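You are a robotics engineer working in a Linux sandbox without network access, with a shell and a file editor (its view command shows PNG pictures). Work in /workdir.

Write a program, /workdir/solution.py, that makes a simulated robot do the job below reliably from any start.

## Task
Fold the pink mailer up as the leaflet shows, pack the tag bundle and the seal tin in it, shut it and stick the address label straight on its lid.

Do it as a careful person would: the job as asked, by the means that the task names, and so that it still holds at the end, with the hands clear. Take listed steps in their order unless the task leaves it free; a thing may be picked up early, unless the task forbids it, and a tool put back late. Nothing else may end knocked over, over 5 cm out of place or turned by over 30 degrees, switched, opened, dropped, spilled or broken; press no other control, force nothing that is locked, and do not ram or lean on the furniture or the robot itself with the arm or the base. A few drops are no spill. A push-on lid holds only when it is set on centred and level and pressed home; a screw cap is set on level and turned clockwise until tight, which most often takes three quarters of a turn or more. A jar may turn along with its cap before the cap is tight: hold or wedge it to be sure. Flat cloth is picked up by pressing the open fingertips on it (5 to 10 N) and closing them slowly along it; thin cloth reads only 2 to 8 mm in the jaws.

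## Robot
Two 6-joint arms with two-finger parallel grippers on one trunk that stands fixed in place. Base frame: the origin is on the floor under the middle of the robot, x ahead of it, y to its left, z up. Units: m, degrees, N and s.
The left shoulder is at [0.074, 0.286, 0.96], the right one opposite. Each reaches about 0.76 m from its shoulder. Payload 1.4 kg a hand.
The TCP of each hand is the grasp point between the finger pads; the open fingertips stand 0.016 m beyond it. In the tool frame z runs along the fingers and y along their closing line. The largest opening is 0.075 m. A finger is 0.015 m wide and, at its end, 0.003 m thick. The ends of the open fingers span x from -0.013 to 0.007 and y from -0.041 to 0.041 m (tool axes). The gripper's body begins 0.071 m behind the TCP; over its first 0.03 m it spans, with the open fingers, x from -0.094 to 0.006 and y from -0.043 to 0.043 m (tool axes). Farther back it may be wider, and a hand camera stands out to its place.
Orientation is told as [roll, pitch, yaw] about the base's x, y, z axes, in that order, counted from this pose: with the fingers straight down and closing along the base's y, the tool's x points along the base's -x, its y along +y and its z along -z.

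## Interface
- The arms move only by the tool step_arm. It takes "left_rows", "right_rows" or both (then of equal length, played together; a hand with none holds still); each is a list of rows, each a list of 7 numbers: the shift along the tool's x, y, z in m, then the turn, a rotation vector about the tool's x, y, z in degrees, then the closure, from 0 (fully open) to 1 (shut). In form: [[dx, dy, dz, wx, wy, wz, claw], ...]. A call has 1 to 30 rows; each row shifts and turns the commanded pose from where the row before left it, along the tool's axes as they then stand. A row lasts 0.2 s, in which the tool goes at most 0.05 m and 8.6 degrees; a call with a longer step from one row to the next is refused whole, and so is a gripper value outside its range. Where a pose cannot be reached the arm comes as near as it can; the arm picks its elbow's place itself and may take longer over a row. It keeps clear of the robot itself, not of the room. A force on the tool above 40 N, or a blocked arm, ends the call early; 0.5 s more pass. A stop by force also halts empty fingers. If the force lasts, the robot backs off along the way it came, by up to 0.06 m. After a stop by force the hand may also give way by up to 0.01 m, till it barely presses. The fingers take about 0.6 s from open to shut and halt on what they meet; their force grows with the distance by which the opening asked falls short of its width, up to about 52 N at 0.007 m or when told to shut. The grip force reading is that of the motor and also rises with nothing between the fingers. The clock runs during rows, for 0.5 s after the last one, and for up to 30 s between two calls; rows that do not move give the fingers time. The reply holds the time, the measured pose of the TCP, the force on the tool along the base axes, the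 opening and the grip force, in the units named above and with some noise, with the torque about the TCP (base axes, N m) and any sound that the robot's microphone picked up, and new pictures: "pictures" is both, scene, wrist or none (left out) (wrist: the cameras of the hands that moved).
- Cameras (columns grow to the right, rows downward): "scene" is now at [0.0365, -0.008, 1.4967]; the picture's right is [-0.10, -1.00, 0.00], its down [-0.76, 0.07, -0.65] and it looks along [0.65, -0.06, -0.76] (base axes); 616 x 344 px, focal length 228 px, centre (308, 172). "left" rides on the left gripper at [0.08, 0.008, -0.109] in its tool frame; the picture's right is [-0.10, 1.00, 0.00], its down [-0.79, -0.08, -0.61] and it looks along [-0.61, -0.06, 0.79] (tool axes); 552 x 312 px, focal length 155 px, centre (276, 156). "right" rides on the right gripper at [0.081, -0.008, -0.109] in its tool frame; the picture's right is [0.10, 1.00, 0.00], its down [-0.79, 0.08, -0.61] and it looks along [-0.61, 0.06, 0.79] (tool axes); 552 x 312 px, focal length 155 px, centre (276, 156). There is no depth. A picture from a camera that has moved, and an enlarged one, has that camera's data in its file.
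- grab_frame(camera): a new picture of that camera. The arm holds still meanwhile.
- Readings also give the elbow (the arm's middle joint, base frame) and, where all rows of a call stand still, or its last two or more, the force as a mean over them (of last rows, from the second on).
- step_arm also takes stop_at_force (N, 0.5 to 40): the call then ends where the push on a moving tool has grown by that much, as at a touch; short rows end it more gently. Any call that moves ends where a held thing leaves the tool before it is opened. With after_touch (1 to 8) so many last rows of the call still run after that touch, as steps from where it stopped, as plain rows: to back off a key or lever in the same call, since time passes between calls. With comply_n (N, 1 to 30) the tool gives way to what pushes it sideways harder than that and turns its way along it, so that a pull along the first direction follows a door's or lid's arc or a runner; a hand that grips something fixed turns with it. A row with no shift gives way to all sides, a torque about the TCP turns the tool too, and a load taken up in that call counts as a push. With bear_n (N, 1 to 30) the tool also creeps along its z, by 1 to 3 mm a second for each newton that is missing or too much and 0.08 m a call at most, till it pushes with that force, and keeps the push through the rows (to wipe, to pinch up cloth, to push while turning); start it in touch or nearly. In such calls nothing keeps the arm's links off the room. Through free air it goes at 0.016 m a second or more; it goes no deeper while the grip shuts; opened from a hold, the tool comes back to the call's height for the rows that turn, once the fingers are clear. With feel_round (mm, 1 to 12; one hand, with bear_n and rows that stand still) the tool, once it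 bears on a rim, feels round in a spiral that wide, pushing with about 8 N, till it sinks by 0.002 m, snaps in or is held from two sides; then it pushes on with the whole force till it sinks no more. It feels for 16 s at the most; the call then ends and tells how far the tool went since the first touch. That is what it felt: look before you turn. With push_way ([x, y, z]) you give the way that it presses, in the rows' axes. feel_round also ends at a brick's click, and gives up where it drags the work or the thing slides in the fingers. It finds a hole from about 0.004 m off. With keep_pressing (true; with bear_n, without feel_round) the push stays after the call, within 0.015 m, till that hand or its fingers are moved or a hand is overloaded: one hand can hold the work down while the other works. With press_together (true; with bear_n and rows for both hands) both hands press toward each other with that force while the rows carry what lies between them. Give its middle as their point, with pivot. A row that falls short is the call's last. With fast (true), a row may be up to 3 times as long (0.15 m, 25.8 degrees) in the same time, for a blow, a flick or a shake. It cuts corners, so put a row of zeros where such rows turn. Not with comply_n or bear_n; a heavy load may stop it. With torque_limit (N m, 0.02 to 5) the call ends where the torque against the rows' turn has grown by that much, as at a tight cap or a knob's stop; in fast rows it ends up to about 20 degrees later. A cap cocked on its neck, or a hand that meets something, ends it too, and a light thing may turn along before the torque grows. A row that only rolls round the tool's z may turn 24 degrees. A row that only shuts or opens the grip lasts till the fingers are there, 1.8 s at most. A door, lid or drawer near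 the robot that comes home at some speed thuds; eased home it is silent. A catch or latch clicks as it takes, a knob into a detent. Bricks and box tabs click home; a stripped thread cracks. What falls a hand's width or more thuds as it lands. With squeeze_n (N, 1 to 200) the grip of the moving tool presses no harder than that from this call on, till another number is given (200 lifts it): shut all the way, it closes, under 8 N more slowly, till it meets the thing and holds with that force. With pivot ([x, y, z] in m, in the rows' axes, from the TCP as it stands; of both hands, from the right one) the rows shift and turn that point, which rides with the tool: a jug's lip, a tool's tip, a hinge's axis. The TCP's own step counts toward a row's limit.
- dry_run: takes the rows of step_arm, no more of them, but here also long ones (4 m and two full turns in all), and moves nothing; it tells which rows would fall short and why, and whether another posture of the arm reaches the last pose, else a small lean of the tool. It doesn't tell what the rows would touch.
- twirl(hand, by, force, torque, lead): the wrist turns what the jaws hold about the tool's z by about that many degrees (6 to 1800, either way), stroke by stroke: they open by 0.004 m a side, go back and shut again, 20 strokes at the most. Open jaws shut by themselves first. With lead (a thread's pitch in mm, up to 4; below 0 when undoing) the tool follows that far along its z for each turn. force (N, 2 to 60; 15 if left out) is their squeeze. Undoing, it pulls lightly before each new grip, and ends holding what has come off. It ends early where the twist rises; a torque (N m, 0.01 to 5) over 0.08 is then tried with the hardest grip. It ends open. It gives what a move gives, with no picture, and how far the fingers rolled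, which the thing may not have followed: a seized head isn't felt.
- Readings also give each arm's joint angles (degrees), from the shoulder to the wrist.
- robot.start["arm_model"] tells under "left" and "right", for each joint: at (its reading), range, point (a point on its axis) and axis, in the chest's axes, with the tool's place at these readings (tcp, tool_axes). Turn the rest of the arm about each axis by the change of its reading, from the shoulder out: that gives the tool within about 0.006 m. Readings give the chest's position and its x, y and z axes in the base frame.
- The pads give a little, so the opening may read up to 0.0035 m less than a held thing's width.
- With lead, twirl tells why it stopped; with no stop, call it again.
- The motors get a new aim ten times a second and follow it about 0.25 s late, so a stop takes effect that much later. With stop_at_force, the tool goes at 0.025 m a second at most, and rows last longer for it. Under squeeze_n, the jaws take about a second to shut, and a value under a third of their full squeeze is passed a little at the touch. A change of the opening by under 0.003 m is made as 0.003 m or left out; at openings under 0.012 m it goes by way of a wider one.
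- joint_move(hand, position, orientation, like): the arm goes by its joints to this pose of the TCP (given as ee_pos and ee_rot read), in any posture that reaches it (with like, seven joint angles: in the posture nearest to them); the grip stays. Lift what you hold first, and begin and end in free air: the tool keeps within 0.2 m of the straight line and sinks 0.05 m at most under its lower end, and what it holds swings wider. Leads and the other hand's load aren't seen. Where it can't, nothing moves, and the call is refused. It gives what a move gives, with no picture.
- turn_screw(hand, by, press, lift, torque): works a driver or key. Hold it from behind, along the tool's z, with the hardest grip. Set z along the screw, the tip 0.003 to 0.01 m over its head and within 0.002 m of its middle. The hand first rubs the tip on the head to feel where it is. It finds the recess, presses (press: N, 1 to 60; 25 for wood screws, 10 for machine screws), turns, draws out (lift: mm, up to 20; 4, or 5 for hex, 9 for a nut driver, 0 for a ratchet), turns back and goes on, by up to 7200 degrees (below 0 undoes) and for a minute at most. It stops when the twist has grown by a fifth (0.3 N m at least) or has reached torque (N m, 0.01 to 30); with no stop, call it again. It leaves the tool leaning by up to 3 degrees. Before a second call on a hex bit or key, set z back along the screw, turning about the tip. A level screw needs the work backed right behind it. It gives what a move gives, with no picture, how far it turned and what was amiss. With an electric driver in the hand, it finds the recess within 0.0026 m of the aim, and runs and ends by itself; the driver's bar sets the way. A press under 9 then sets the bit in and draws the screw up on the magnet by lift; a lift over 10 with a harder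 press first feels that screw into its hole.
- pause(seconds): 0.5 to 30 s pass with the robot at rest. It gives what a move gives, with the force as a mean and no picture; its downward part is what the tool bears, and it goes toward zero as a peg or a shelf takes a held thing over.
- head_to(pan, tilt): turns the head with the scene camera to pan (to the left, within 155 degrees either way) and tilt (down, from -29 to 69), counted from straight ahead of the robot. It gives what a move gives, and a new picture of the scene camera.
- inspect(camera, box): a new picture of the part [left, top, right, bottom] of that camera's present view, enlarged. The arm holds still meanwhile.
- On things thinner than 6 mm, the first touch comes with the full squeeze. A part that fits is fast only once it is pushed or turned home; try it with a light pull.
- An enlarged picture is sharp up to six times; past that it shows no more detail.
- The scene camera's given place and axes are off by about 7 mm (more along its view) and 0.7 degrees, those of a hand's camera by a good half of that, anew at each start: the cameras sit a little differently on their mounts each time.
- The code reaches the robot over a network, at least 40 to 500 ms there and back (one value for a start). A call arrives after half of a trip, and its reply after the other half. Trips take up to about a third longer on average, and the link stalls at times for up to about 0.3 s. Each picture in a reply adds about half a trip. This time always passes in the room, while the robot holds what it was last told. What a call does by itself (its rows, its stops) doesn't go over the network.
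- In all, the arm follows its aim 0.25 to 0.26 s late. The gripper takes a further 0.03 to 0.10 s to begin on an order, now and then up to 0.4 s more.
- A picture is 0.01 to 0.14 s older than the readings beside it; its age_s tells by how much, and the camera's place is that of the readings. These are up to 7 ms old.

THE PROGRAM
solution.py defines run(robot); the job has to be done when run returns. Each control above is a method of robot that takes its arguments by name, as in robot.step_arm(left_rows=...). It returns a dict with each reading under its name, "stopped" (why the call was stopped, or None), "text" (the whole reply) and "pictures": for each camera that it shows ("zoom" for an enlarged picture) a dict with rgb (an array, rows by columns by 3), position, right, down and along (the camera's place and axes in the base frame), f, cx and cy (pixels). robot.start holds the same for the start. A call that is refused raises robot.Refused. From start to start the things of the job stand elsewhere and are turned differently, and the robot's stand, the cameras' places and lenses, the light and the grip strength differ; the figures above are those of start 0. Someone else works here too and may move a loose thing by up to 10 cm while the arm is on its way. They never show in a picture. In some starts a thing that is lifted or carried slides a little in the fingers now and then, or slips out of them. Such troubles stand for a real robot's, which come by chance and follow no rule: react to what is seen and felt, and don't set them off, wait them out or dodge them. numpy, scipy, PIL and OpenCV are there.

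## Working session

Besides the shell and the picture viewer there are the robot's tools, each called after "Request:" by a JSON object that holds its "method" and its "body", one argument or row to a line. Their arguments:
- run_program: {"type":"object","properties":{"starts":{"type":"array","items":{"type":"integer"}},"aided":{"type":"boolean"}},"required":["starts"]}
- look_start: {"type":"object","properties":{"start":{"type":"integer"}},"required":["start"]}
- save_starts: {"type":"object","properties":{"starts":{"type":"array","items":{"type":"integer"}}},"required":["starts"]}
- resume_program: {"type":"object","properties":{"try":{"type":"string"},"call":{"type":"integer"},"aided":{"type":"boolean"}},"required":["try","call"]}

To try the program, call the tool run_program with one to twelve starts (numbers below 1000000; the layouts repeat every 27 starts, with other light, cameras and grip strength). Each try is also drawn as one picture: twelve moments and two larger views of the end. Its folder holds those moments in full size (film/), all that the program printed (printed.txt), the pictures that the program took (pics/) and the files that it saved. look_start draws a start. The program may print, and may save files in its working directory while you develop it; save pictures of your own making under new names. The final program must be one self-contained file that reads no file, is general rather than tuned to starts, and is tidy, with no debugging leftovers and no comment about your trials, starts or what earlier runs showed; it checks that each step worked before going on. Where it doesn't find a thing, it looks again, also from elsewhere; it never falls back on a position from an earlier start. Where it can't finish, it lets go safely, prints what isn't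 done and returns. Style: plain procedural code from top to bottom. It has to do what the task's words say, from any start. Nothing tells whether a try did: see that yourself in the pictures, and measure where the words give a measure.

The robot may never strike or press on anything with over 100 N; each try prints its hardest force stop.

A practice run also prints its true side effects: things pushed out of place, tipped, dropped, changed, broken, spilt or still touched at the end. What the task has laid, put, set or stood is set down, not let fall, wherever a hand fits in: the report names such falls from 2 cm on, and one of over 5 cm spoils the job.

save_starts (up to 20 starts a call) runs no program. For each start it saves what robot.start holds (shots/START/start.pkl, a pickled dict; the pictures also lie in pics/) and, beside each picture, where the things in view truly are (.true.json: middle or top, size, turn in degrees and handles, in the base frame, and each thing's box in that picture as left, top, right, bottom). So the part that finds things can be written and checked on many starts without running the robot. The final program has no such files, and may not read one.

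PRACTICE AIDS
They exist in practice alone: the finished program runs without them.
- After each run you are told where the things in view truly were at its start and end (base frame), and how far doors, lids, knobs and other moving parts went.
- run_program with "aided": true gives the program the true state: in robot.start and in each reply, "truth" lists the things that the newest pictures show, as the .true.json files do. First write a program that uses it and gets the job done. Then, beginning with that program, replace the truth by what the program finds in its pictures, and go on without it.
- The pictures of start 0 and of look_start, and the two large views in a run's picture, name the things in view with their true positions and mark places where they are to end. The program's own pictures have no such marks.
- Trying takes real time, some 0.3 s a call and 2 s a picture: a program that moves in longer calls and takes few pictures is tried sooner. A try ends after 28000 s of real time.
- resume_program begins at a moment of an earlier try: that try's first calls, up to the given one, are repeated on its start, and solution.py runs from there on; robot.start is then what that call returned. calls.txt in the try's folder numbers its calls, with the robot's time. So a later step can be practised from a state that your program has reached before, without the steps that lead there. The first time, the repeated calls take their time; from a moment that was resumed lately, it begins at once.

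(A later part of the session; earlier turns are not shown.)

```bash
cd /workdir; wc -l src/*; cat src/i_fold.py
```

```text
    37 src/a_base.py
   137 src/b_arm.py
    82 src/c_box.py
   118 src/d_see.py
    91 src/e_plan.py
    53 src/f_cal.py
   112 src/g_room.py
   217 src/h_acts.py
   347 src/i_fold.py
   189 src/j_pack.py
    67 src/k_shut.py
    84 src/l_label.py
     9 src/m_run.py
  1543 total
#= Getting ready
def survey():
    """Find the feeder, the desk's edge and the free room."""
    cam=S['head']=snapshot(); rough=locate('label',cam,(0.55,-0.2,FEEDER_TOP),0.3)
    S['label']=locate('label',snapshot(rough['p'],0.13),rough['p'],0.02); S['edge']=front_edge(cam); map_desk(cam)
    log_survey(cam)
    if S['label']['score']<0.9: raise RuntimeError('cannot see the label')
def measure():
    """Learn the flaws of the arms and cameras from views of the flat blank."""
    for _ in range(3):
        rest_head(S['box']); before=S['box']; views=[]
        for hand in HANDS:
            for stance in sorted(viewpoints(hand,spot(before,'base',0,40),10),key=lambda stance:joints(hand,*stance[:2])[5]): travel(hand,stance,0.05); views.append(hand_view(hand))
            park(hand)
        look()
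        if np.linalg.norm(S['box']['p']-before['p'])>0.004: continue
        flaws,S['box'],count=flaws_from(views,before); log_flaws(views,before,flaws,count)
        if count>=6 and rest_head(S['box']): break
    else: raise RuntimeError('could not measure the arms against the mailer')
    for hand in HANDS:
        S[hand]['flaws']=flaws[hand]; near=np.array([0.33,0.1,0.79])
        S[hand]['plate']=0.164+max(0,near[0]-tip_pose(hand,wanted(hand,near,DOWN))[0][0])
    survey(); look()
def get_ready():
    """Clear the view, find the mailer, and measure on it where both arms see it well."""
    S['box']=dict(lying_at(0.45,0.1,-90),**dict.fromkeys(CREASES,0)); S['head flaw']=(np.zeros(6),Z); park()
    S['reply']=S['robot'].head_to(pan=0,tilt=58); S['head']=snapshot(); S['box']=find_mailer(S['box'],S['head']); survey(); measure()
    if np.linalg.norm(spot(S['box'],'base',0,40)-shoulder('right'))>0.7:
        goal=edge_station(); insist('slide the blank nearer',lambda:off_goal(goal)[0]<4,nudge,goal,tries=10); measure()
#= Sliding the mailer on the desk
def planar(points): return points[...,0]+1j*points[...,1]
def footprint():
    """The rim of the flat or the folded mailer, its outward directions, and points all over it."""
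    if S['locked']: return planar(BORDER[OWNER==0]),planar(OUTWARD[OWNER==0]),planar(POINTS['base'])
    return planar(BORDER),planar(OUTWARD),planar(np.concatenate(list(POINTS.values())))
def shoves():
    """Pushes on the mailer's rim, each with the pole that it turns the mailer about, and how far."""
    point,outward,solid=footprint(); centre=solid.mean(); radius=np.abs(solid-centre).mean()
    free=np.abs((point+0.016*outward)[:,None]-solid).min(1)>0.0148
    if S['locked']: free&=np.abs(point[:,None]-planar(PANELS['base']['outline'])).min(1)>0.014
    choices=np.broadcast_arrays(point[free][1::3,None,None],outward[free][1::3,None,None],np.radians([-16,0,16])[:,None],np.array([0.007,0.014,0.026,0.045,0.07,0.1]))
    point,outward,slant,length=(a.ravel() for a in choices); force=-outward*np.exp(1j*slant)
    spin=(np.conj(point-centre)*force).imag/radius**2+1e-6; pole=centre+1j*force/spin
    return point,outward,pole,np.sign(spin)*length/np.abs(point-pole)
def misplacement(place,facing,goal,rim):
    """How far the mailer is from a goal (place, facing, slack), 1 being near, and how tight it lies."""
    rim=place[...,None]+facing[...,None]*rim; tight=np.maximum(0,0.025-space(rim)).max(-1); off=(place-goal[0])/goal[1]; slack=goal[2]
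    if S['locked']: tight=tight+np.maximum(0,S['edge'][1]+0.005-(rim/planar(S['edge'][0])).real).max(-1)
    return np.sqrt((off.real/slack[0])**2+(off.imag/slack[1])**2+(np.angle(facing/goal[1])/slack[2])**2)+tight*200,tight
def edge_station():
    """Where the blank's front wall juts over the desk's edge and its sides lie free."""
    inward=planar(S['edge'][0]); places=inward*(S['edge'][1]+0.06+1j*np.arange(0.11,0.26,0.01))
    tight=np.maximum(0,0.035-space(places[:,None]-1j*inward*planar(BORDER))).max(1)
    return places[np.argmin(tight*5+np.abs(places.imag-0.13))],-1j*inward,(0.025,0.008,0.07)
def off_goal(goal): return misplacement(planar(S['box']['p']),planar(S['box']['R'][:,0]),goal,footprint()[0])
def plan_stroke(hand,points,things):
    """The shut fingertips' way through these points."""
    axes=leanings((0,22,42),6); lowest=(CORNERS@axes[:,2].T).min(0)[:,None]*Z
    costs=np.max([trouble(hand,point-lowest,axes,1,things) for point in (points[0],points[0]+0.04*Z,points[-1])],0)/2+1-axes[:,2,2]**2; k=costs.argmin()
    return costs[k],(hand,points-lowest[k],axes[k])
def stroke(hand,tips,R,most=4):
    down=0*Z if S['locked'] else -Z; end=tips[-1]-(0.014 if S['locked'] else 0.006)*unit(tips[-1]-tips[-2]); way=[(b,R,1,1.5*unit(b-a)+2*down) for a,b in zip(tips,tips[1:])]
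    travel(hand,(tips[0]+0.04*Z,R,1)); go(hand,(tips[0]+0.006*Z,R,1)); settle(hand)
    go(hand,[(tips[0],R,1,down*k/2) for k in range(5)],step=0.003); follow(hand,way[:1]+way+way[-1:]*4,most,not S['locked'])
    log_lag(hand,'nudge')
    go(hand,[(end,R,1,down),(end+0.04*Z,R,1)])
def under_board(box): return 0 if S['locked'] else on_board(card(box)[:,:3],-0.004).sum()
def swing_clear():
    """Pin the blank under a finger, and turn it about that to draw it out from under the board."""
    box=S['box']; pivot=spot(box,'base',95,0,0.75)
    def swung(angle): return dict(box,p=pivot+turn(Z,angle)@(box['p']-pivot),R=turn(Z,angle)@box['R'])
    angle=3+min(range(0,22,3),key=lambda angle:under_board(swung(angle))); states=[swung(part) for part in np.linspace(0,angle,6)]
    points=np.array([spot(box,'base',-185,66,-0.75)]+[spot(state,'base',-185,55,-0.75) for state in states])
    pushing=affordable(plan_stroke('left',points,thinned(S['room'])),'swing the blank clear')
    hold('right',affordable(plan_press('right',[pivot],np.r_[sweep('left',[(tip,pushing[2],1) for tip in pushing[1]]),S['room']]),'pin the blank'),15)
    stroke(*pushing,8); back_off('right'); S['maybe']=[box]; S['box']=states[-1]
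def nudge(goal):
    """Push the mailer once by its rim, looking two pushes ahead."""
    if under_board(S['box'])>6: return swing_clear()
    box=S['box']; place,facing=planar(box['p']),planar(box['R'][:,0]); tight=off_goal(goal)[1]; height,wide=(0.044,0.008) if S['locked'] else (0,0)
    point,outward,pole,angle=shoves(); rim=np.unique(point)[::2]; spin=np.exp(1j*angle); shift=pole*(1-spin); room=thinned(S['room']); options=[]
    places,facings=place+facing*shift,facing*spin; after,tighter=misplacement(places,facings,goal,rim)
    first=np.argsort(after+1000*np.maximum(0,tighter-max(tight,0.01)))[:200]; onward=places[first,None]+facings[first,None]*shift,facings[first,None]*spin
    second=np.argsort(misplacement(*onward,goal,rim[:1])[0],1)[:,:40]; later=misplacement(*(np.take_along_axis(a,second,1) for a in onward),goal,rim)[0].min(1)
    for i,cost in sorted(zip(first,np.minimum(after[first],0.75*later+0.25*after[first]+0.3)),key=lambda pair:pair[1]):
        if cost>cheapest(options)[0]: break
        line=place+facing*np.r_[point[i]+(0.014+2*wide)*outward[i],pole[i]+(point[i]+(0.004+wide/2)*outward[i]-pole[i])*np.exp(1j*angle[i]*np.linspace(0,1,5))]
        points=np.c_[line.real,line.imag,np.full(6,DESK+height)]
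        if space(line).min()<0.012 or inside_edge(points).min()<0.012: continue
        more,pushing=cheapest([plan_stroke(hand,points,room) for hand in HANDS])
        if more<4: options.append((cost+more,(i,pushing)))
    i,pushing=affordable(cheapest(options),'push the mailer',np.inf if options else 0)
    log('nudge',pushing[0],'now %.1f'%off_goal(goal)[0],np.round(point[i]*1000),'to',np.round(places[i]*1000),np.degrees(np.angle(facings[i])).round())
    stroke(*pushing); box.update(lying_at(places[i].real,places[i].imag,np.degrees(np.angle(facings[i]))))
#= Raising the back and the front wall
def over_edge(flat,tilt): return tipped(flat,-tilt,-inside_edge(flat['p']))
def see_tilted(flat):
    """Where the blank that is tilted over the desk's edge would lie if it were level, and its tilt."""
    cam=snapshot(*middle_of(flat,S['head'])); rough=max(range(0,36,2),key=lambda tilt:likeness(over_edge(flat,tilt),cam))
    def make(x): return over_edge(slid(flat,*x[:3]),x[3]),cam
    fits=[fit(make,[0,0,0,rough+more],[0.01,0.01,4,8],(16,12,8,5,3))[0] for more in (-4,0,4)]; x=max(fits,key=lambda x:likeness(*make(x)))
    log('tilted',x*[1e3,1e3,1,1]); log_picture(cam,'seesaw',make(x)[0])
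    return slid(flat,*x[:3]),x[3]
def seesaw(flat,stance):
    """Press the jutting front wall down, on an arc round the desk's edge, until the lid has risen."""
    lever=-inside_edge(stance[0]); angle=16; hover('right',stance,0.006); go('right',stance,step=0.003)
    for _ in range(4):
        inward,down=direction(angle)*[-lever,lever]+[lever,0]
        go('right',(stance[0]+(inward+0.15*down)*S['edge'][0]-down*Z,stance[1],1,-1.5*Z),step=0.003,hold=2); flat,tilt=see_tilted(flat)
        log_lag('right','seesaw')
        if tilt>=17: return flat,tilt
        angle+=min(8,21-tilt)
    raise RuntimeError('the blank did not tilt over the edge')
def wing_grip(slant): return 'left wing',np.array([-0.098,0.182,0]),turn(Z,slant)@turn(Y,-90)@turn(Z,90)@DOWN
def wing_states(flat,tilt,goal,bend,top):
    """The blank held by its wing: drawn from the edge to its goal, and with its back wall raised."""
    flat=dict(flat,**{'left wing':bend}); goal=dict(flat,p=goal['p'],R=goal['R']); path=[on_the_way(flat,goal,share) for share in (0,0.3,0.6,1)]
    drawn=[tipped(state,-angle,-min(0.113,inside_edge(state['p']))) for state,angle in zip(path,np.linspace(tilt,13,4))]
    return drawn,[dict(goal,back=angle) for angle in np.linspace(20,top,4)]
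def on_the_way(a,b,share): return dict(b,**dict(zip('pR',between((a['p'],a['R']),(b['p'],b['R']),share))))
def plan_wing(flat,tilt):
    room=thinned(S['room']); options=[]
    for goal in [station(0.39,0.13,yaw) for yaw in (-80,-90,-68)]:
        tight=400*crowding(goal)
        for slant,bend,top in [(slant,bend,top) for slant in (0,8,16,26) for bend in (20,26,33) for top in (75,65,55)]:
            grip=wing_grip(slant); drawn,arc=wing_states(flat,tilt,goal,bend,top); entry=entry_of(over_edge(flat,tilt),grip,**{'left wing':bend})
            cost=worst('left',entry+[gripping(state,grip) for state in drawn+arc],room)+tight+bend/15+(75-top)/5
            options.append((cost,(grip,entry,drawn,arc)))
    return cheapest(options)
def lift_lid():
    """Tilt the blank over the desk's edge, pinch a wing, draw it back and lift the lid by that."""
    goal=edge_station(); insist("slide the blank to the desk's edge",lambda:off_goal(goal)[0]<1.3,nudge,goal,tries=14)
    flat=S['box']; entry=affordable(plan_wing(flat,20),'pinch the wing')[1]
    things=np.r_[sweep('left',entry),raised(card(over_edge(flat,21))),S['room']]; inside=1000*inside_edge(flat['p'])
    points=[spot(flat,'base',x,max(-103,-inside-lever),0.75) for lever in (36,30,24) for x in (20,50,-30)]
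    pressing=affordable(plan_press('right',points,things,(0,18,32,40,48,55)),'tilt the blank',40)
    flat,tilt=seesaw(flat,pressing); grip,entry,drawn,arc=affordable(plan_wing(flat,tilt),'pinch the wing'); S['box']=over_edge(flat,tilt)
    take('left',grip,entry); log_peek(); go('right',(pressing[0]+0.008*Z,pressing[1],1),step=0.004); back_off('right'); park('right')
    carry('left',drawn+arc[:1]); look(others=[flat],tilt=3); seen=level(S['box'])
    arc=[dict(state,p=seen['p'],R=seen['R']) for state in arc]; grip=S['left']['grip']=grip_at(arc[0],'left wing',S['left']['goal'])
    things=np.concatenate([sweep('left',[gripping(state,grip) for state in arc]),S['room']]+[raised(card(state)) for state in arc])
    hold('right',affordable(plan_hold('right',[(50,-15),(70,-25),(110,-15)],things),'hold the blank'),height=0.015)
    carry('left',arc[1:],hold=20); log_peek(); carry('left',[dict(arc[0],back=springs_back_to(arc[-1]['back'])+4)]); release('left'); back_off('right')
def bend_back(spots,top):
    """Hold the blank down and push its back wall over to this angle, by the lid."""
    box=S['box']; box.update({'left wing':0,'back':box['back']+min(0,box['lid'])*0.7,'lid':max(0,box['lid'])}); low=dict(box,back=max(18,box['back']-6))
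    top+=np.clip(springs_back_to(top)+3-box['back'],0,7)*(box['back']>72); places=[(20,-30),(60,-25),(60,0),(110,-15),(130,0),(150,0),(170,0)]
    holding,plan=plan_pair('left',low,'back',spots,top,lambda things:plan_hold('right',places,np.r_[things,raised(card(box))]))
    hold('right',holding,14); enter('left',plan); bend('left',plan,1.5 if top<135 else 3); box['back']=springs_back_to(top); back_off('right')
def toward_hinge(box):
    """Far out on the lid while the push is level; near its crease, to spare that, once it is downward."""
    return np.interp(box['back'],[108,142],[208,120])
def crowding(box):
    """By how much the mailer, or the left hand that is to raise its lid, is too near to other things."""
    balls=card(box); low=balls[balls[:,2]<BOARD_TOP+0.005]; apart=cdist(np.r_[balls[:,:3],[spot(box,'base',-190,170,90)]],S['room'][:,:3])-S['room'][:,3]
    return max(0,0.03-space(planar(low)).min(),0.02-apart.min(),(0.11-apart[-1].min())/2*(box['back']<66))
def station(x,y,yaw,**angles):
    """The mailer at a place near (x, y) that leaves it on the desk and clear of other things."""
    states=[dict(S['box'],**lying_at(max(x+dx,S['edge'][1]+0.07),y+dy,yaw),**angles) for dx in (0,-0.015,-0.03,-0.045) for dy in np.arange(-0.05,0.12,0.01)]
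    return min(states,key=lambda state:5*crowding(state)+np.hypot(*(state['p'][:2]-[x,y])))
def home(): return station(0.39,0.13,-80)
def lies_near(goal,reach,swing): return np.linalg.norm(S['box']['p']-goal['p'])<reach and abs(wrapped(heading(S['box']['R'])-heading(goal['R'])))<swing
def shift_to(goal):
    """Take the open mailer by its front wall as far toward the goal as one grip allows."""
    rest=S['box']['front']; box=dict(S['box'],front=max(rest,80)); goal=dict(box,p=goal['p'],R=goal['R']); options=[]
    for share in (1,0.6,0.35):
        states=[on_the_way(box,goal,part) for part in np.linspace(0,share,5)]
        for hand in HANDS:
            cost,grip=plan_grip(hand,[-25,25],states,S['room'],(-15,0,15,35)); options.append((cost+(1-share)*8,(hand,grip,states)))
    hand,grip,states=affordable(cheapest(options),'move the mailer',40); grip_wall(hand,grip)
    carry(hand,[dict(state,p=state['p']+0.004*Z) for state in states]+states[-1:]); release(hand); S['box']['front']=rest
def bring_to(goal,reach=0.04,swing=11):
    if S['box']['front']>30: insist('move the mailer into place',lambda:lies_near(goal,reach,swing),shift_to,goal)
def at_home(action,*arguments):
    bring_to(station(0.395,0.14,-86)); action(*arguments)
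def tip_onto_lid():
    flat=S['box']; top=flat['back']-8; states=[flat]+[tipped(flat,tilt,back=top) for tilt in np.linspace(0,top,5)[1:]]
    plan=affordable(plan_push('left','back',[('lid',x,y) for y in (190,160) for x in (-40,0)],states,[0,0.03,0.03,0.03,0.25],4,-1),'tip the mailer')
    enter('left',plan); S['maybe']=[flat]; S['box']=states[-1]
    go('left',plan['way'][:-1],step=0.015); go('left',plan['way'][-1:],step=0.004); go('left',plan['leave'],step=0.015); park()
    look('back',others=[tipped(flat,top+more,back=top+more) for more in (-8,8)],tilt=5)
def raise_front():
    """Tip the mailer onto its lid, pinch the front wall, and keep that upright while setting it down."""
    if tilt_of(S['box'])<20: tip_onto_lid()
    now=S['box']; flat=level(now); options=[]
    if tilt_of(now)<20: S['box']=flat; raise RuntimeError('the mailer did not stay tipped')
    S['box']=flat; goal=home(); S['box']=now
    _,y,z=(spot(now,'front',0,-113.3)-flat['p'])@flat['R']*1000; tilt=np.arcsin(np.clip((z-57)/112,0,1))
    def over(box,grip,y,z,claw): return spot(box,'base',grip[0],y,z),box['R']@turn(Y,grip[1])@turn(Z,grip[2])@DOWN,claw
    path=[on_the_way(flat,goal,share) for share in (0.2,0.6,0.9,1)]
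    for hand,grip in [(hand,(x,-SIDE[hand]*lean,roll)) for hand in HANDS for x in (45,-45) for lean in (0,15,30,45) for roll in (0,180)]:
        way=[over(flat,grip,y+13,z+25,0.3),over(flat,grip,y+13,z-28,0.3),over(flat,grip,y+13,z-28,1)]
        way+=[over(box,grip,56-112*np.cos(t),112*np.sin(t)+29,1) for box,t in zip(path,np.linspace(tilt,0,4))]+[over(goal,grip,-56,29,0.3),over(goal,grip,-62,85,0.3)]
        options.append((worst(hand,way,around(hand))+abs(grip[1])/60+(grip[0]<0)/2+4*(hand=='left'),(hand,grip,way)))
    hand,grip,way=affordable(cheapest(options),'pinch the front wall')
    travel(hand,way[0]); go(hand,way[1]); settle(hand); S[hand]['grip']=grip; go(hand,way[2],hold=2); log('opening',hand,opening(hand)); log_peek()
    go(hand,way[3:7],step=0.012,hold=20); log_peek(); go(hand,way[7],hold=2); S[hand]['grip']=None; go(hand,way[8]); S['box']=dict(goal,front=48)
#= The ears
def fold_back_ear(name):
    box=S['box']; hand=name.split()[0]; s=-SIDE[hand]; other=OTHER[hand]; held=dict(box,back=min(box['back'],73)); near=raised(card(held,all_but('back',*branch('lid'))))
    prop,plan=plan_pair(hand,held,name,[(name,s*120,75)],148,lambda things:plan_prop(other,[-s*10,-s*30,-s*50],80,np.r_[things,near]))
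    hold(other,narrowed(prop,0.45),6); go(other,[(*narrowed(prop,claw),-(12-13*claw)*Z) for claw in np.linspace(0.45,0,5)[1:]]); S['box']=held
    enter(hand,plan); bend(hand,plan); held[name]=86; park(hand)
    go(other,(*narrowed(prop,0.45),-5*Z)); back_off(other)
def fold_front_ear(name):
    box=S['box']; hand=name.split()[0]; s=-SIDE[hand]; other=OTHER[hand]; held=dict(box,front=80); near=raised(card(box,branch('back')))
    grip,plan=plan_pair(hand,held,name,[(name,s*120,-85)],142,lambda things:plan_grip(other,[s*20,-s*25,-s*40],[held,dict(box,front=90)],np.r_[things,near]))
    grip_wall(other,grip); carry(other,[held],9); enter(hand,plan); bend(hand,plan); S['box'][name]=86; park(hand)
    release(other); S['box']['front']=max(box['front'],55)
def fold_flap(name):
    """Hold the tray, whose walls stand firm by now, and bend an ear or a wing over."""
    box=S['box']; hand=name.split()[0]; s=-SIDE[hand]; other=OTHER[hand]; top=151+5*(box[name]>80) if 'wing' in name else 146
    spots=[(name,s*x,y) for x,y in {'wing':[(114,158),(111,152)],'back':[(120,75),(114,80)],'front':[(120,-85),(114,-85)]}[name.split()[1]]]
    def holder(things):
        things=np.r_[things,raised(card(box,branch('lid')))]
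        return cheapest([plan_grip(other,[-s*20,-s*35],[box],things,(0,15,25,35)),plan_side_grip(other,[box],things)])
    grip,plan=plan_pair(hand,box,name,spots,top,holder)
    grip_wall(other,grip); carry(other,[box],9); enter(hand,plan); bend(hand,plan); S['box'][name]=90; park(hand); release(other)
def set_ear(hand,end):
    name='%s %s ear'%(hand,end); action=fold_flap if S['locked'] else fold_back_ear if end=='back' else fold_front_ear
    set_flap(name,58,80,action,[name])
def plan_ear_grip(hand,upright,things):
    """A grip on a back ear by which the back wall can be kept upright."""
    name=hand+' back ear'; box=S['box']; near=np.r_[raised(card(box,all_but(name))),S['room']]; things=thinned(things); options=[]
    for lean,roll in [(lean,roll) for lean in (25,32,39,46,53) for roll in (90,-90)]:
        grip=grip_at(upright,name,(spot(upright,name,-112*SIDE[hand],84),upright['R']@turn(X,lean)@turn(Z,roll)@DOWN))
        options.append((2*worst(hand,entry_of(box,grip,back=84),near,0.018)+worst(hand,[gripping(upright,grip)],things)+lean/60,grip))
    return cheapest(options)
def extra_lean():
    """How much farther the lid has to lean back because a wing beside an open side is bent inward."""
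    return np.clip(1.5*max(S['box'][hand+' wing']*(hand+' wall' not in S['locked']) for hand in HANDS)-39,0,18)
def lean_lid_back():
    """Bend the lid away from the tray, so that its wings cannot catch the rising sides."""
    box=S['box']; upright=dict(box,back=90); states=[dict(upright,lid=angle) for angle in np.linspace(box['lid']+8,-54-extra_lean(),5)]; options=[]
    for hand,other in OTHER.items():
        if S['locked']: cost,grip=plan_grip(other,[-20,20],[box],np.r_[raised(card(states[0],branch('lid'))),S['room']])
        else: cost,grip=plan_ear_grip(other,upright,np.r_[raised(card(states[0],all_but(other+' back ear'))),S['room']])
        spots=[('lid',-SIDE[hand]*x,y) for x in (-35,-10,25,55) for y in (205,180)]
        more,plan=plan_push(hand,'lid',spots,states,[0,0.1,0.16,0.16,0.16],1,-1,sweep(other,[gripping(upright,grip)])); options.append((cost+more+6*S[hand]['leans'],(hand,other,grip,plan)))
    hand,other,grip,plan=affordable(cheapest(options),'lean the lid back',50); S[hand]['leans']+=1
    take(other,grip,entry_of(box,grip,back=84)); carry(other,[upright],4); carry(other,[upright],8)
    # Heeling the hand presses the tray's far side down too, so that the tray cannot swivel.
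    tip,R=S[other]['goal']; go(other,(tip,turn(box['R'][:,1],5*SIDE[other])@R,1,-10*Z))
    enter(hand,plan); bend(hand,plan,1.5); S['box'].update(back=86,lid=-22); park(hand); go(other,(tip,R,1,-5*Z)); release(other)
def set_lid(most,tries):
    for _ in range(tries):
        if S['box']['lid']+extra_lean()>most: attempt('lean the lid back',at_home,lean_lid_back,moved=['back','lid'])
#= The side walls
def direction(angle): return np.array([np.cos(np.radians(angle)),np.sin(np.radians(angle))])
def straddle(box,s,upper,lean,width,push,y=-11):
    """Jaws across side s, given by the upper or inner fingertip's (x, z) and their width in mm."""
    middle=upper+direction(-lean)*width/2
    return spot(box,'base',s*middle[0],y,middle[1]),box['R']@turn(Y,s*lean)@turn(X,29)@turn(Z,90)@DOWN,closure(width/1000),box['R']@[s*push[0],0,push[1]]
def raising(box,s,k):
    """The k-th of seven stances that lift a side from underneath."""
    angle,out,width=((14,38,0),(26,38,0),(40,38,0),(52,36,0),(64,30,30),(77,24,45),(90,20,45))[k]; normal=direction(angle+90)
    return straddle(box,s,[85.8,0]+direction(angle)*(63+out)-normal*3,55,width,normal*1.9,np.interp(angle,[14,52],[-30,-11]))
def rolling(box,s):
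    """One finger stays outside the wall while the other rolls the rim and the lining over the ears."""
    way=[]
    for angle,out,width in ((115,24,45),(140,22,45),(165,18,34),(190,16,31)):
        normal=direction(angle+90); way.append(straddle(box,s,[85.8,58.7]+direction(angle)*out-normal,55,width,np.minimum(normal*150/out,[-2,9])))
    return way
def locking(box,s):
    """Crease the rim, take the lining down inside, and pinch and rock it until its tabs click."""
    stations=[(53,53,20,(-1.5,-11)),(35,36,34,(0,-5)),(15,31,44,(0,-2)),(-4,28,48,(0,-1)),(-4,14,49,(0,0)),(-4,0,50,(0,0)),(3,7,50,(0,0)),(8,7,50,(0,0)),(8,0,50,(0,-2)),(0,0,50,(0,-2))]; way=[]
    for lean,ajar,depth,push in stations:
        upper=[80.4,59]-depth*direction(90-ajar); way.append(straddle(box,s,upper,lean,max(5,(87-upper[0])/direction(lean)[0])+8*(lean>50),push))
    return way
def lifted(box):
    """The mailer held up for a finger to get under a side: only its front, while it is limp."""
    return dict(box,p=box['p']+0.04*Z) if S['locked'] else tipped(box,22,front=68)
def side_ways(hand,start,end):
    """The mailer's states and the hand's stances, from under the side to half way up."""
    s=-SIDE[hand]; states=[dict(on_the_way(start,end,share),front=88 if S['locked'] else 78) for share in (0,0.1,0.4,0.7,1)]
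    way=[raising(state,s,k) for k,state in enumerate(states)]; tip,R=way[0][:2]
    return states,[(tip+start['R']@[s*x,0,z],R,1) for x,z in ((0.042,0.03),(0.042,-0.012),(0,-0.012),(0,0))],way
def side_station(hand):
    """Where to lift the mailer for a finger to get under a side, and where to close that side."""
    s=-SIDE[hand]; room=thinned(S['room']); options=[]
    for y,yaw in [(y,yaw) for y in (0.15,0.17,0.2,0.23) for yaw in (-90,-82,-98)]:
        end=dict(station(0.385,y,yaw,**{hand+' wall':50}),front=90,**{hand+' wall':S['box'][hand+' wall']}); cost=worst(hand,[drawn_back(raising(end,s,1),0.05)]+[raising(end,s,k) for k in (1,3,5,6)]+rolling(end,s)+locking(end,s),room)+abs(yaw+90)/20+abs(y-0.15)*20
        for aside,up in [(aside,up) for aside in (0,0.04,0.08) for up in (0,0.04,0.08)[:3 if S['locked'] else 1]]:
            start=dict(end,p=end['p']+[0,-SIDE[hand]*aside,up]); _,entry,way=side_ways(hand,start,end)
            options.append((cost+worst(hand,entry+way,room)+10*(aside+up),(start,end)))
    return affordable(cheapest(options),'close the %s side'%hand)
def raise_side(hand,start,end):
    """Lift the gripped mailer, get a finger under its side and bend that up while setting it down."""
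    s=-SIDE[hand]; other=OTHER[hand]; box=S['box']; states,entry,way=side_ways(hand,start,end)
    if S['locked']: carry(other,[dict(box,p=box['p']+0.02*Z),lifted(start)])
    else: carry(other,[dict(box,front=80),dict(start,front=80),tipped(start,12,front=68),lifted(start)])
    log_peek(); travel(hand,entry[0]); go(hand,entry[1:],step=0.012); carry(other,states[:1],0 if S['locked'] else 6)
    move({hand:way,other:[(*gripping(state,S[other]['grip']),-6*Z*(state['p'][2]<DESK+0.002)) for state in states]},step=0.012); carry(other,[end],9)
    follow(hand,[raising(end,s,5),raising(end,s,6)],3); go(hand,[raising(end,s,k)[:3] for k in (5,4,3,2)]); S['box'][hand+' wall']=50; back_off(hand)
def push_upright(hand):
    box=S['box']; states=[dict(box,back=angle) for angle in np.linspace(box['back']-5,98,3)]
    plan=affordable(plan_push(hand,'back',[('lid',-SIDE[hand]*65,y) for y in (165,145,200,218)]+[(hand+' wing',-SIDE[hand]*98,195)],states,[0,0.04,0.08],0,things=around(hand)),'push the back wall upright')
    enter(hand,plan); go(hand,plan['way'],step=0.012,hold=15); log_peek(); go(hand,plan['leave']); box['back']=85
def meeting(box,hand):
    """The way from outside a half raised side to where its lining lies over the ears."""
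    s=-SIDE[hand]
    if box[hand+' rim']+box[hand+' lining']>40: way=[straddle(box,s,np.array([x,26])-70*direction(-55),55,70,(push,0)) for x,push in ((135,0),(105,-1),(88,-2))]+rolling(box,s)[2:]
    else: way=[raising(box,s,k) for k in range(int(np.clip(box[hand+' wall']/13-1.7,0,4)),7)]+rolling(box,s)
    return [drawn_back(way[0],0.05),way[0][:3]],way[1:]
def mark_closed(hand):
    S['box'].update(dict.fromkeys(side_parts(hand),90),front=88,back=88); S['locked']|={'front','back',*side_parts(hand)}
def lock_side(hand):
    """Roll the lining over the ears and rock it until its tabs click into the base."""
    box=S['box']; S['heard']=''; entry,way=meeting(box,hand); travel(hand,entry[0]); go(hand,entry[1]); settle(hand); follow(hand,way,3); log_peek()
    way=locking(box,-SIDE[hand]); rock=[(way[6:8],0.025,2),(way[8],0.025,3),(way[9],0.025,2)]
    lay=[(way[0],0.008,12),(way[1:4],0.008,1),(way[4:6],0.002,3),*rock,*rock]; rise=[([stance[:3] for stance in way[4:0:-1]],0.008,0)]
    for part,step,rest in lay+2*(rise+lay):
        if 'click' in S['heard']: break
        go(hand,part,step=step,hold=rest)
        if rest==12: log_peek()
    log('heard',S['heard']); go(hand,(None,None,None),hold=2); log_peek(); box.update(dict.fromkeys(side_parts(hand),90),front=88,back=88)
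    if 'click' in S['heard']: mark_closed(hand)
    go(hand,(None,None,closure(opening(hand)+0.02)),hold=3); go(hand,(S[hand]['goal'][0]+[0,0.01*SIDE[hand],0.064],None,None))
def stays_closed(hand):
    """Whether a side that no hand holds stands closed; if its tabs are out, it springs open."""
    parts=side_parts(hand); sprung=dict(S['box'],**dict(zip(parts,(50,42,60,80,80))),front=88 if S['locked'] else 52)
    look(*parts[:3],others=[sprung]); wall,rim,lining=(S['box'][n] for n in parts[:3])
    return wall>80 and wall+rim+lining>255
def close_side(hand):
    s=-SIDE[hand]; other=OTHER[hand]; wall,rim=side_parts(hand)[:2]; set_lid(3,1)
    for end in ('back','front') if S['box'][wall]<25 else (): set_ear(hand,end)
    start,end=side_station(hand); states=[lifted(start)]+side_ways(hand,start,end)[0]+[end]
    things=np.r_[sweep(hand,[raising(end,s,4)]+rolling(end,s)+locking(end,s)),S['room']]
    grip_wall(other,affordable(plan_side_grip(other,states,things) if S['locked'] else plan_grip(other,[-s*20,-s*30,-s*40],states,things),'hold the mailer',40))
    if S['box'][wall]<25: raise_side(hand,start,end)
    else: carry(other,[dict(S['box'],front=85),dict(end,front=85),end]); carry(other,[end],9)
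    park(hand); look(wall,rim,others=[dict(S['box'],**{wall:3,rim:angle}) for angle in (0,45)])
    if S['box'][wall]<25:
        # An ear that stands out keeps the wall down, so that the rim bends instead.
        S['box'].update({ear:min(S['box'][ear],74) for ear in side_parts(hand)[3:] if S['box'][rim]>15}); raise RuntimeError('the side did not rise')
    if not S['locked']: push_upright(hand)
    lock_side(hand); park(hand); release(other); park(other)
    if wall not in S['locked'] and stays_closed(hand): mark_closed(hand)
def fold_up():
    step('back',insist,'lift the lid',bent('back',17),lift_lid,moved=['back'])
    step('half',insist,'raise the back wall',lambda:bent('back',42-0.7*min(0,S['box']['lid']))(),bend_back,[('tuck',-55,235),('lid',-68,212)],108,moved=['back'])
    step('front',insist,'raise the front wall',bent('front',30),raise_front,moved=['front','back'])
    step('over',insist,'stand the back wall up',bent('back',84),at_home,bend_back,[('lid',-66,toward_hinge)],152,moved=['back','lid'])
    for hand in ('right','left'): step('b'+hand,set_ear,hand,'back')
    step('lean',set_lid,-9,3)
    for hand in ('right','left'): step('f'+hand,set_ear,hand,'front')
    for hand in HANDS: step('s'+hand,insist,'close the %s side'%hand,lambda:hand+' wall' in S['locked'],close_side,hand,moved=side_parts(hand)[:3])
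```

```bash
cd /workdir; cat src/m_run.py; cat src/k_shut.py; cat src/l_label.py
```

```text
#= The job
def run(robot):
    stages={'find the things':get_ready,'fold the mailer up':fold_up,'pack it':pack_up,'shut it':shut_up,'stick the label on':label_up}; begin(robot)
    for what in list(stages):
        for _ in range(2):
            if succeeds(what,stages[what]): del stages[what]; break
            let_go()
        else: print('Not done: %s.'%', '.join(stages)); return
    print('The mailer is folded, packed, shut and labelled.')
#= Shutting the lid
def set_wing(hand): set_flap(hand+' wing',80,88,fold_flap,[hand+' wing','lid'])
def turn_round(): bring_to(station(0.39,0.13,176),0.02,8)
def across(box,lean):
    """Tool axes that close across the lid's creases, leaning toward the front by this angle."""
    return box['R']@turn(X,lean)@turn(Z,180)@DOWN
def on_edge(box,lid,tuck,depth,lean,side):
    """The flank of a finger against the tuck flap's free edge, depth mm from the fingertip."""
    R=across(box,lean)
    return spot(dict(box,lid=lid,tuck=tuck),'tuck',0,277.3)+R@[2,side*(3+0.3*depth),depth]/1000,R,1
def on_tuck(box,lid,tuck,lean,force):
    """The fingertips pushing on the tuck flap's outer face."""
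    state=dict(box,lid=lid,tuck=tuck); R=across(box,lean); normal=frames(state)['tuck'][0][:,2]
    return spot(state,'tuck',0,258)-normal*((normal@R@CORNERS.T).max()+CARD/2),R,1,force*normal
def lowering(box):
    """The left hand's way that takes the lid half way down, by the tuck flap's edge."""
    stations=((-30,12),(-15,12),(0,15),(10,25),(20,32),(40,40),(55,35))
    return [on_edge(box,lid,box['tuck'],depth,45,-1) for lid,depth in stations if lid>min(box['lid'],50)-24]
def blame_wings():
    S['wings in doubt']=True; S['maybe']=[dict(S['box'],lid=angle) for angle in (0,20)]; S['box'].update({hand+' wing':80 for hand in HANDS})
    raise RuntimeError('a wing kept the lid up')
def crease_lid():
    """Take the lid down, hold it there, and bend the tuck flap over the front wall."""
    for hand in HANDS if S.pop('wings in doubt',False) else (): set_wing(hand)
    turn_round(); box=S['box']; way=lowering(box); hover('left',way[0],0.02); go('left',way,step=0.008,hold=2); log_lag('left','lid')
    if lag('left')[2]<-0.012: blame_wings()
    S['box']=dict(box,lid=55); look('lid',others=[box]); box=S['box']; S['maybe']=[dict(box)]
    if box['lid']<40: raise RuntimeError('the finger missed the lid')
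    pressing=spot(box,'base',0,12,60),across(box,-25),1; hold('right',pressing,8,0.06); log_peek()
    if lag('right')[2]<-0.005: blame_wings()
    box.update(lid=92,tuck=0); go('left',[lifted_by(on_tuck(box,92,0,30,0),0.015)]); settle('left')
    go('left',[on_tuck(box,92,tuck,30,4) for tuck in (5,25,45,65,88)],step=0.008,hold=2); lean_in('left'); wait(5); log_peek()
    go('left',[on_tuck(box,92,tuck,30,0) for tuck in (65,45,25)]); back_off('left',0.09); back_off('right',0.08); box.update(lid=55,tuck=31)
def stop_behind():
    """Set the right hand down behind the back wall, so that the mailer cannot slide or tip."""
    box=S['box']; R=turn(box['R'][:,1],-11)@across(box,-17); near,far=(spot(box,'base',0,y,1) for y in (55,70))
    hover('right',(far,R,1)); go('right',[(far,R,1),(near,R,1)]+[(near,R,1,-force*Z) for force in (2,4,6,8)],step=0.005)
def curling(box):
    stations=((60,50,-20),(58,75,-10),(54,95,3),(52,108,12)); first=on_edge(box,box['lid'],box['tuck'],15,np.interp(box['tuck'],[31,75],[-25,-10]),1)
    return [first]+[(*on_edge(box,lid,tuck,15,lean,1),box['R']@[0,3,-0.6]) for lid,tuck,lean in stations if tuck>box['tuck']+10]
def curl_tuck():
    """Push the tuck flap's edge toward the lid's hinge, until its crease is well set."""
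    box=S['box']; way=curling(box); tip,R,_=way[0]; ahead=box['R'][:,1]
    travel('left',(tip-0.018*ahead+0.01*Z,R,1)); go('left',(tip-0.006*ahead,R,1)); settle('left'); stop_behind()
    go('left',way[1:],step=0.008,hold=2); log_lag('left','curl'); log_peek(); wait(5)
    go('left',[on_edge(box,55,tuck,15,15,1) for tuck in (80,55,45)]); back_off('left'); back_off('right',0.08); box.update(lid=55,tuck=62)
def tuck_point(lid,tuck,along): return 56*direction(0)+[0,58.5]+109.6*direction(lid+90)+along*direction(lid+tuck+90)+direction(lid+tuck)
def astride(box,lid,lower,push,before=32):
    """Open jaws with one fingertip on the lid, so far before its end, and the other at this (y, z) in mm."""
    upper=[56,58.5]+(109.6-before)*direction(lid+90)+direction(lid); span=upper-lower
    return spot(box,'base',0,*(upper+lower)/2),across(box,np.degrees(np.arctan2(span[1],span[0]))),closure(np.linalg.norm(span)/1000),box['R']@[0,*push]
def tucking(box):
    """The jaws close on the lid's end to keep the tuck flap bent, take it down and press it home."""
    stations=((box['lid']-3,box['tuck'],36,18,(0,0)),(48,95,40,24,(1.5,0)),(47,114,40,35,(2.5,0)),(54,114,40,36,(2.5,-0.5)),(62,113,37,36,(2,-1)),(70,107,28,32,(1.5,-1)))
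    way=[astride(box,lid,tuck_point(lid,tuck,along),push,before) for lid,tuck,along,before,push in stations]
    return way+[astride(box,lid,np.array([-70,z]),(0,-force)) for lid,z,force in ((74,63,1),(82,48,2),(90,38,4),(90,38,8))]
def tuck_in():
    box=S['box']; way=tucking(box); travel('left',drawn_back(way[0],0.04)); go('left',way[0]); settle('left'); stop_behind()
    for stance in way[1:]: go('left',stance,step=0.006,hold=1); log_lag('left','tuck'); log_peek()
    back_off('left',0.07); back_off('right',0.08); S['maybe']=[dict(box)]; box.update(lid=90,tuck=89)
def shut_lid():
    if S['box']['tuck']<50: curl_tuck(); park(); look('lid','tuck')
    tuck_in()
def shut_up():
    for hand in HANDS: step('w'+hand,set_wing,hand)
    step('lid',insist,'crease the lid',lambda:bent('tuck',18)() and S['box']['lid']>40,crease_lid,moved=['lid','tuck'])
    step('curl',insist,'tuck the lid in',bent('lid',83),shut_lid,moved=['lid','tuck'])
#= The label
# Pinches of the label's free end: the side they come from, their lean in the label's plane, their roll.
PINCHES=np.array([(side,lean,roll) for side in (-90,-65,-40,-20,0,20,40,65,90) for lean in range(-30,31,10) for roll in (1,-1) if abs(side)==90 or not lean])
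def pinch_poses(label,tilt):
    """Fingertips and tool axes of all pinches, with the fingers this far from straight down."""
    side,lean,roll=PINCHES.T; places=np.c_[np.interp(side,[-90,-40,40,90],[-19,-13,13,19]),np.interp(abs(side),[0,40,90],[-32,-33,-36])-abs(lean)/7,0*side]/1000
    axes=Rotation.from_euler('ZXY',np.c_[side,0*side+tilt,lean],degrees=True).as_matrix()@DOWN
    return placed(label,places),label['R']@axes*np.c_[roll,roll,abs(roll)][:,None]
def pinch_costs(hand,tips,axes,claw,things):
    ends=(tips,tips-0.04*axes[:,:,2],tips+0.08*Z)
    return np.max([trouble(hand,end,axes,claw,things,0.006)+shortfall(gap(hand,end,axes,claw,things,False),0.02) for end in ends],0)
def takings(hand):
    """For each pinch, what it costs to take the label off the feeder, and the stance."""
    things=np.r_[S['fixed'],S['feeder'],thick(placed(S['label'],block(range(-48,49,6),[-24],[-4])),0.001)]; options=[]
    for tilt in (75,65,55,45):
        tips,axes=pinch_poses(S['label'],tilt); costs=pinch_costs(hand,tips,axes,0.55,things)+((75-tilt)/15)**2+abs(PINCHES[:,1])/15+abs(PINCHES[:,0])/90
        options.append([(cost,(tip,R,0.55)) for cost,tip,R in zip(costs,tips,axes)])
    return [cheapest(column) for column in zip(*options)]
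def label_place(box,yaw=0): return dict(p=spot(box,'base',20,0,58),R=box['R']@turn(Z,yaw))
def layings(hand,box):
    """For each pinch, what it costs to lay the label on the lid, the stance, and the label's place."""
    finger=FINGER[:12]; things=thinned(S['room']); options=[]
    for yaw,tilt in [(yaw,tilt) for yaw in (0,180) for tilt in (72,64,56,48)]:
        place=label_place(box,yaw); tips,axes=pinch_poses(place,tilt); height=0.001-(np.r_[finger,finger*[1,-1,1]]@axes[:,2].T).min(0); tips=tips+height[:,None]*Z
        costs=pinch_costs(hand,tips,axes,1,things)+((72-tilt)/12)**2+(height/0.005)**2
        options.append([(cost,((tip,R,1),place)) for cost,tip,R in zip(costs,tips,axes)])
    return [cheapest(column) for column in zip(*options)]
def plan_label(box,taken):
    return cheapest([(a[0]+b[0],(hand,k,a[1])) for hand in HANDS for k,(a,b) in enumerate(zip(taken[hand],layings(hand,box)))])
def present_lid(taken):
    """Push the shut mailer round, if the hand that can take the label cannot lay it where it stands."""
    box=S['box']; now=plan_label(box,taken)[0]; options=[]
    for x,swing in [(x,swing) for x in (0.39,0.44) for swing in range(-60,61,20)] if now>6 else ():
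        state=station(x,0.11,heading(box['R'])+swing); options.append((plan_label(state,taken)[0]+abs(swing)/25+15*np.linalg.norm(state['p']-box['p']),state))
    cost,state=cheapest(options); log('label here %.1f there %.1f'%(now,cost),state and (state['p'],heading(state['R'])))
    if cost+2<now:
        goal=planar(state['p']),planar(state['R'][:,0]),(0.02,0.02,0.12)
        insist('turn the lid toward the label',lambda:off_goal(goal)[0]<1.2 or plan_label(S['box'],taken)[0]<cost,nudge,goal,tries=8)
def take_label(hand,stance):
    """Pinch the label's free end and peel it off the feeder."""
    before=S['label']['p']; travel(hand,lifted_by(drawn_back(stance,0.04),0.06)); settle(hand)
    cam=seen_by(hand); seen=locate('label',cam,before,0.06); log_sight('address label',cam,seen)
    # This view is too flat to tell the distance, but it tells how the hand lies across it.
    ray=unit(before-cam['p']); off=seen['p']-before; sideways=off-ray*(off@ray); log('label off',off*1000,sideways*1000)
    if seen['score']<0.7 or np.linalg.norm(off)>0.045 or np.linalg.norm(sideways)>0.022: raise RuntimeError('the label was not where it had been seen')
    stance=(stance[0]+0.8*sideways,*stance[1:]); go(hand,[drawn_back(stance,far) for far in (0.04,0.025)]); settle(hand,2)
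    go(hand,stance,step=0.005); log_lag(hand,'pinch'); go(hand,(None,None,1),hold=4); log('opening',opening(hand))
    log_picture(snapshot(before,0.09),'pinch')
    if opening(hand)>0.0015: raise RuntimeError('the jaws caught the feeder')
    S[hand]['load']=stance; go(hand,[lifted_by(stance,height,1) for height in (0.03,0.1)],step=0.006); travel(hand,parked(hand),0.08)
    left=locate('label',snapshot(before,0.13),before,0.02); log('left',left['score'],left['p']-before)
    if left['score']>1.25 and np.linalg.norm(left['p']-before)<0.015: S[hand]['load']=None; raise RuntimeError('the label stayed on the feeder')
def laying(stance,place):
    """The way down on which the label's drooping far end, once it touches, stays where it belongs."""
    tip,R,_=stance; far=(placed(place,0.04*Y)-tip)*[1,1,0]; length=np.linalg.norm(far); droop=length*min(0.8,abs(R[2,2])+0.1)
    return [(tip+height*Z+far*(1-np.sqrt(1-(min(height,droop)/length)**2)),R,1) for height in (0.09,droop+0.015,*np.linspace(droop,0,5))]
def lay_label(hand,pinch):
    """Lay the label on the lid; the other hand pins it down while the fingers draw off its glue."""
    other=OTHER[hand]; look(); stance,place=affordable(layings(hand,S['box'])[pinch],'lay the label',40); way=laying(stance,place); tip,R,_=stance
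    leaving=[(tip-back*R[:,2]+up*Z,R,0.88) for back,up in ((0.024,0.008),(0.035,0.06))]; points=placed(place,block([0],(10,20,0),[0]))
    pinning=affordable(plan_press(other,points,np.r_[sweep(hand,[stance,*leaving]),S['room']]),'pin the label down',40)
    travel(hand,way[0],0.08); go(hand,way[1]); settle(hand,2)
    log_label('held'); go(hand,way[2:],step=0.005,hold=1); log_lag(hand,'lay'); log_label('laid'); S[hand]['load']=None
    hold(other,pinning,6,0.015); go(hand,(tip+0.002*Z,R,0.88),hold=3)
    go(hand,leaving,step=0.005); park(hand); go(other,[pinning,lifted_by(pinning,0.04)])
def stick_label():
    if not overlook('label'): raise RuntimeError('the label was not on the feeder')
    park(); taken={hand:takings(hand) for hand in HANDS}; present_lid(taken)
    hand,pinch,stance=affordable(plan_label(S['box'],taken),'take the label',40); log('pinch',hand,PINCHES[pinch],stance[1][:,2]); take_label(hand,stance); lay_label(hand,pinch)
def label_on_lid():
    place=label_place(S['box']); cam=snapshot(place['p'],0.12); label=locate('stuck label',cam,place['p'],0.04); log_sight('address label',cam,label)
    return label if label['score']>0.6 else None
def press_label():
    """Press the label on all over, from its middle outward."""
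    label=label_on_lid(); points=sorted(placed(label,block((-20,0,20),(-33,-11,11,33),[0])),key=lambda point:np.linalg.norm(point-label['p']))
    hand,(tip,R,_)=affordable(cheapest([(cost,(hand,stance)) for hand in HANDS for cost,stance in [plan_press(hand,[label['p']],S['room'],(0,18))]]),'press the label on')
    stances=[(point+tip-label['p'],R,1) for point in points]; hover(hand,stances[0],0.015)
    dabs=((0.01,0),(0.01,0),(0.004,0),(0,0),(0,2),(0,4),(0,6),(0,6),(0,6),(0,3),(0,0),(0.01,0))
    go(hand,[(*lifted_by(stance,height),-force*Z) for stance in stances for height,force in dabs],step=0.012); back_off(hand); park()
def label_up():
    step('label',insist,'stick the label on',label_on_lid,stick_label); step('press',press_label); look('lid'); label=label_on_lid()
    if not label or S['box']['lid']<83: raise RuntimeError('the mailer did not stay shut and labelled')
    askew=abs(wrapped(heading(label['R'])-heading(S['box']['R']),180)); log('askew',askew); log_label('end')
    if askew>6: print('The label is %.0f degrees askew.'%askew)
```

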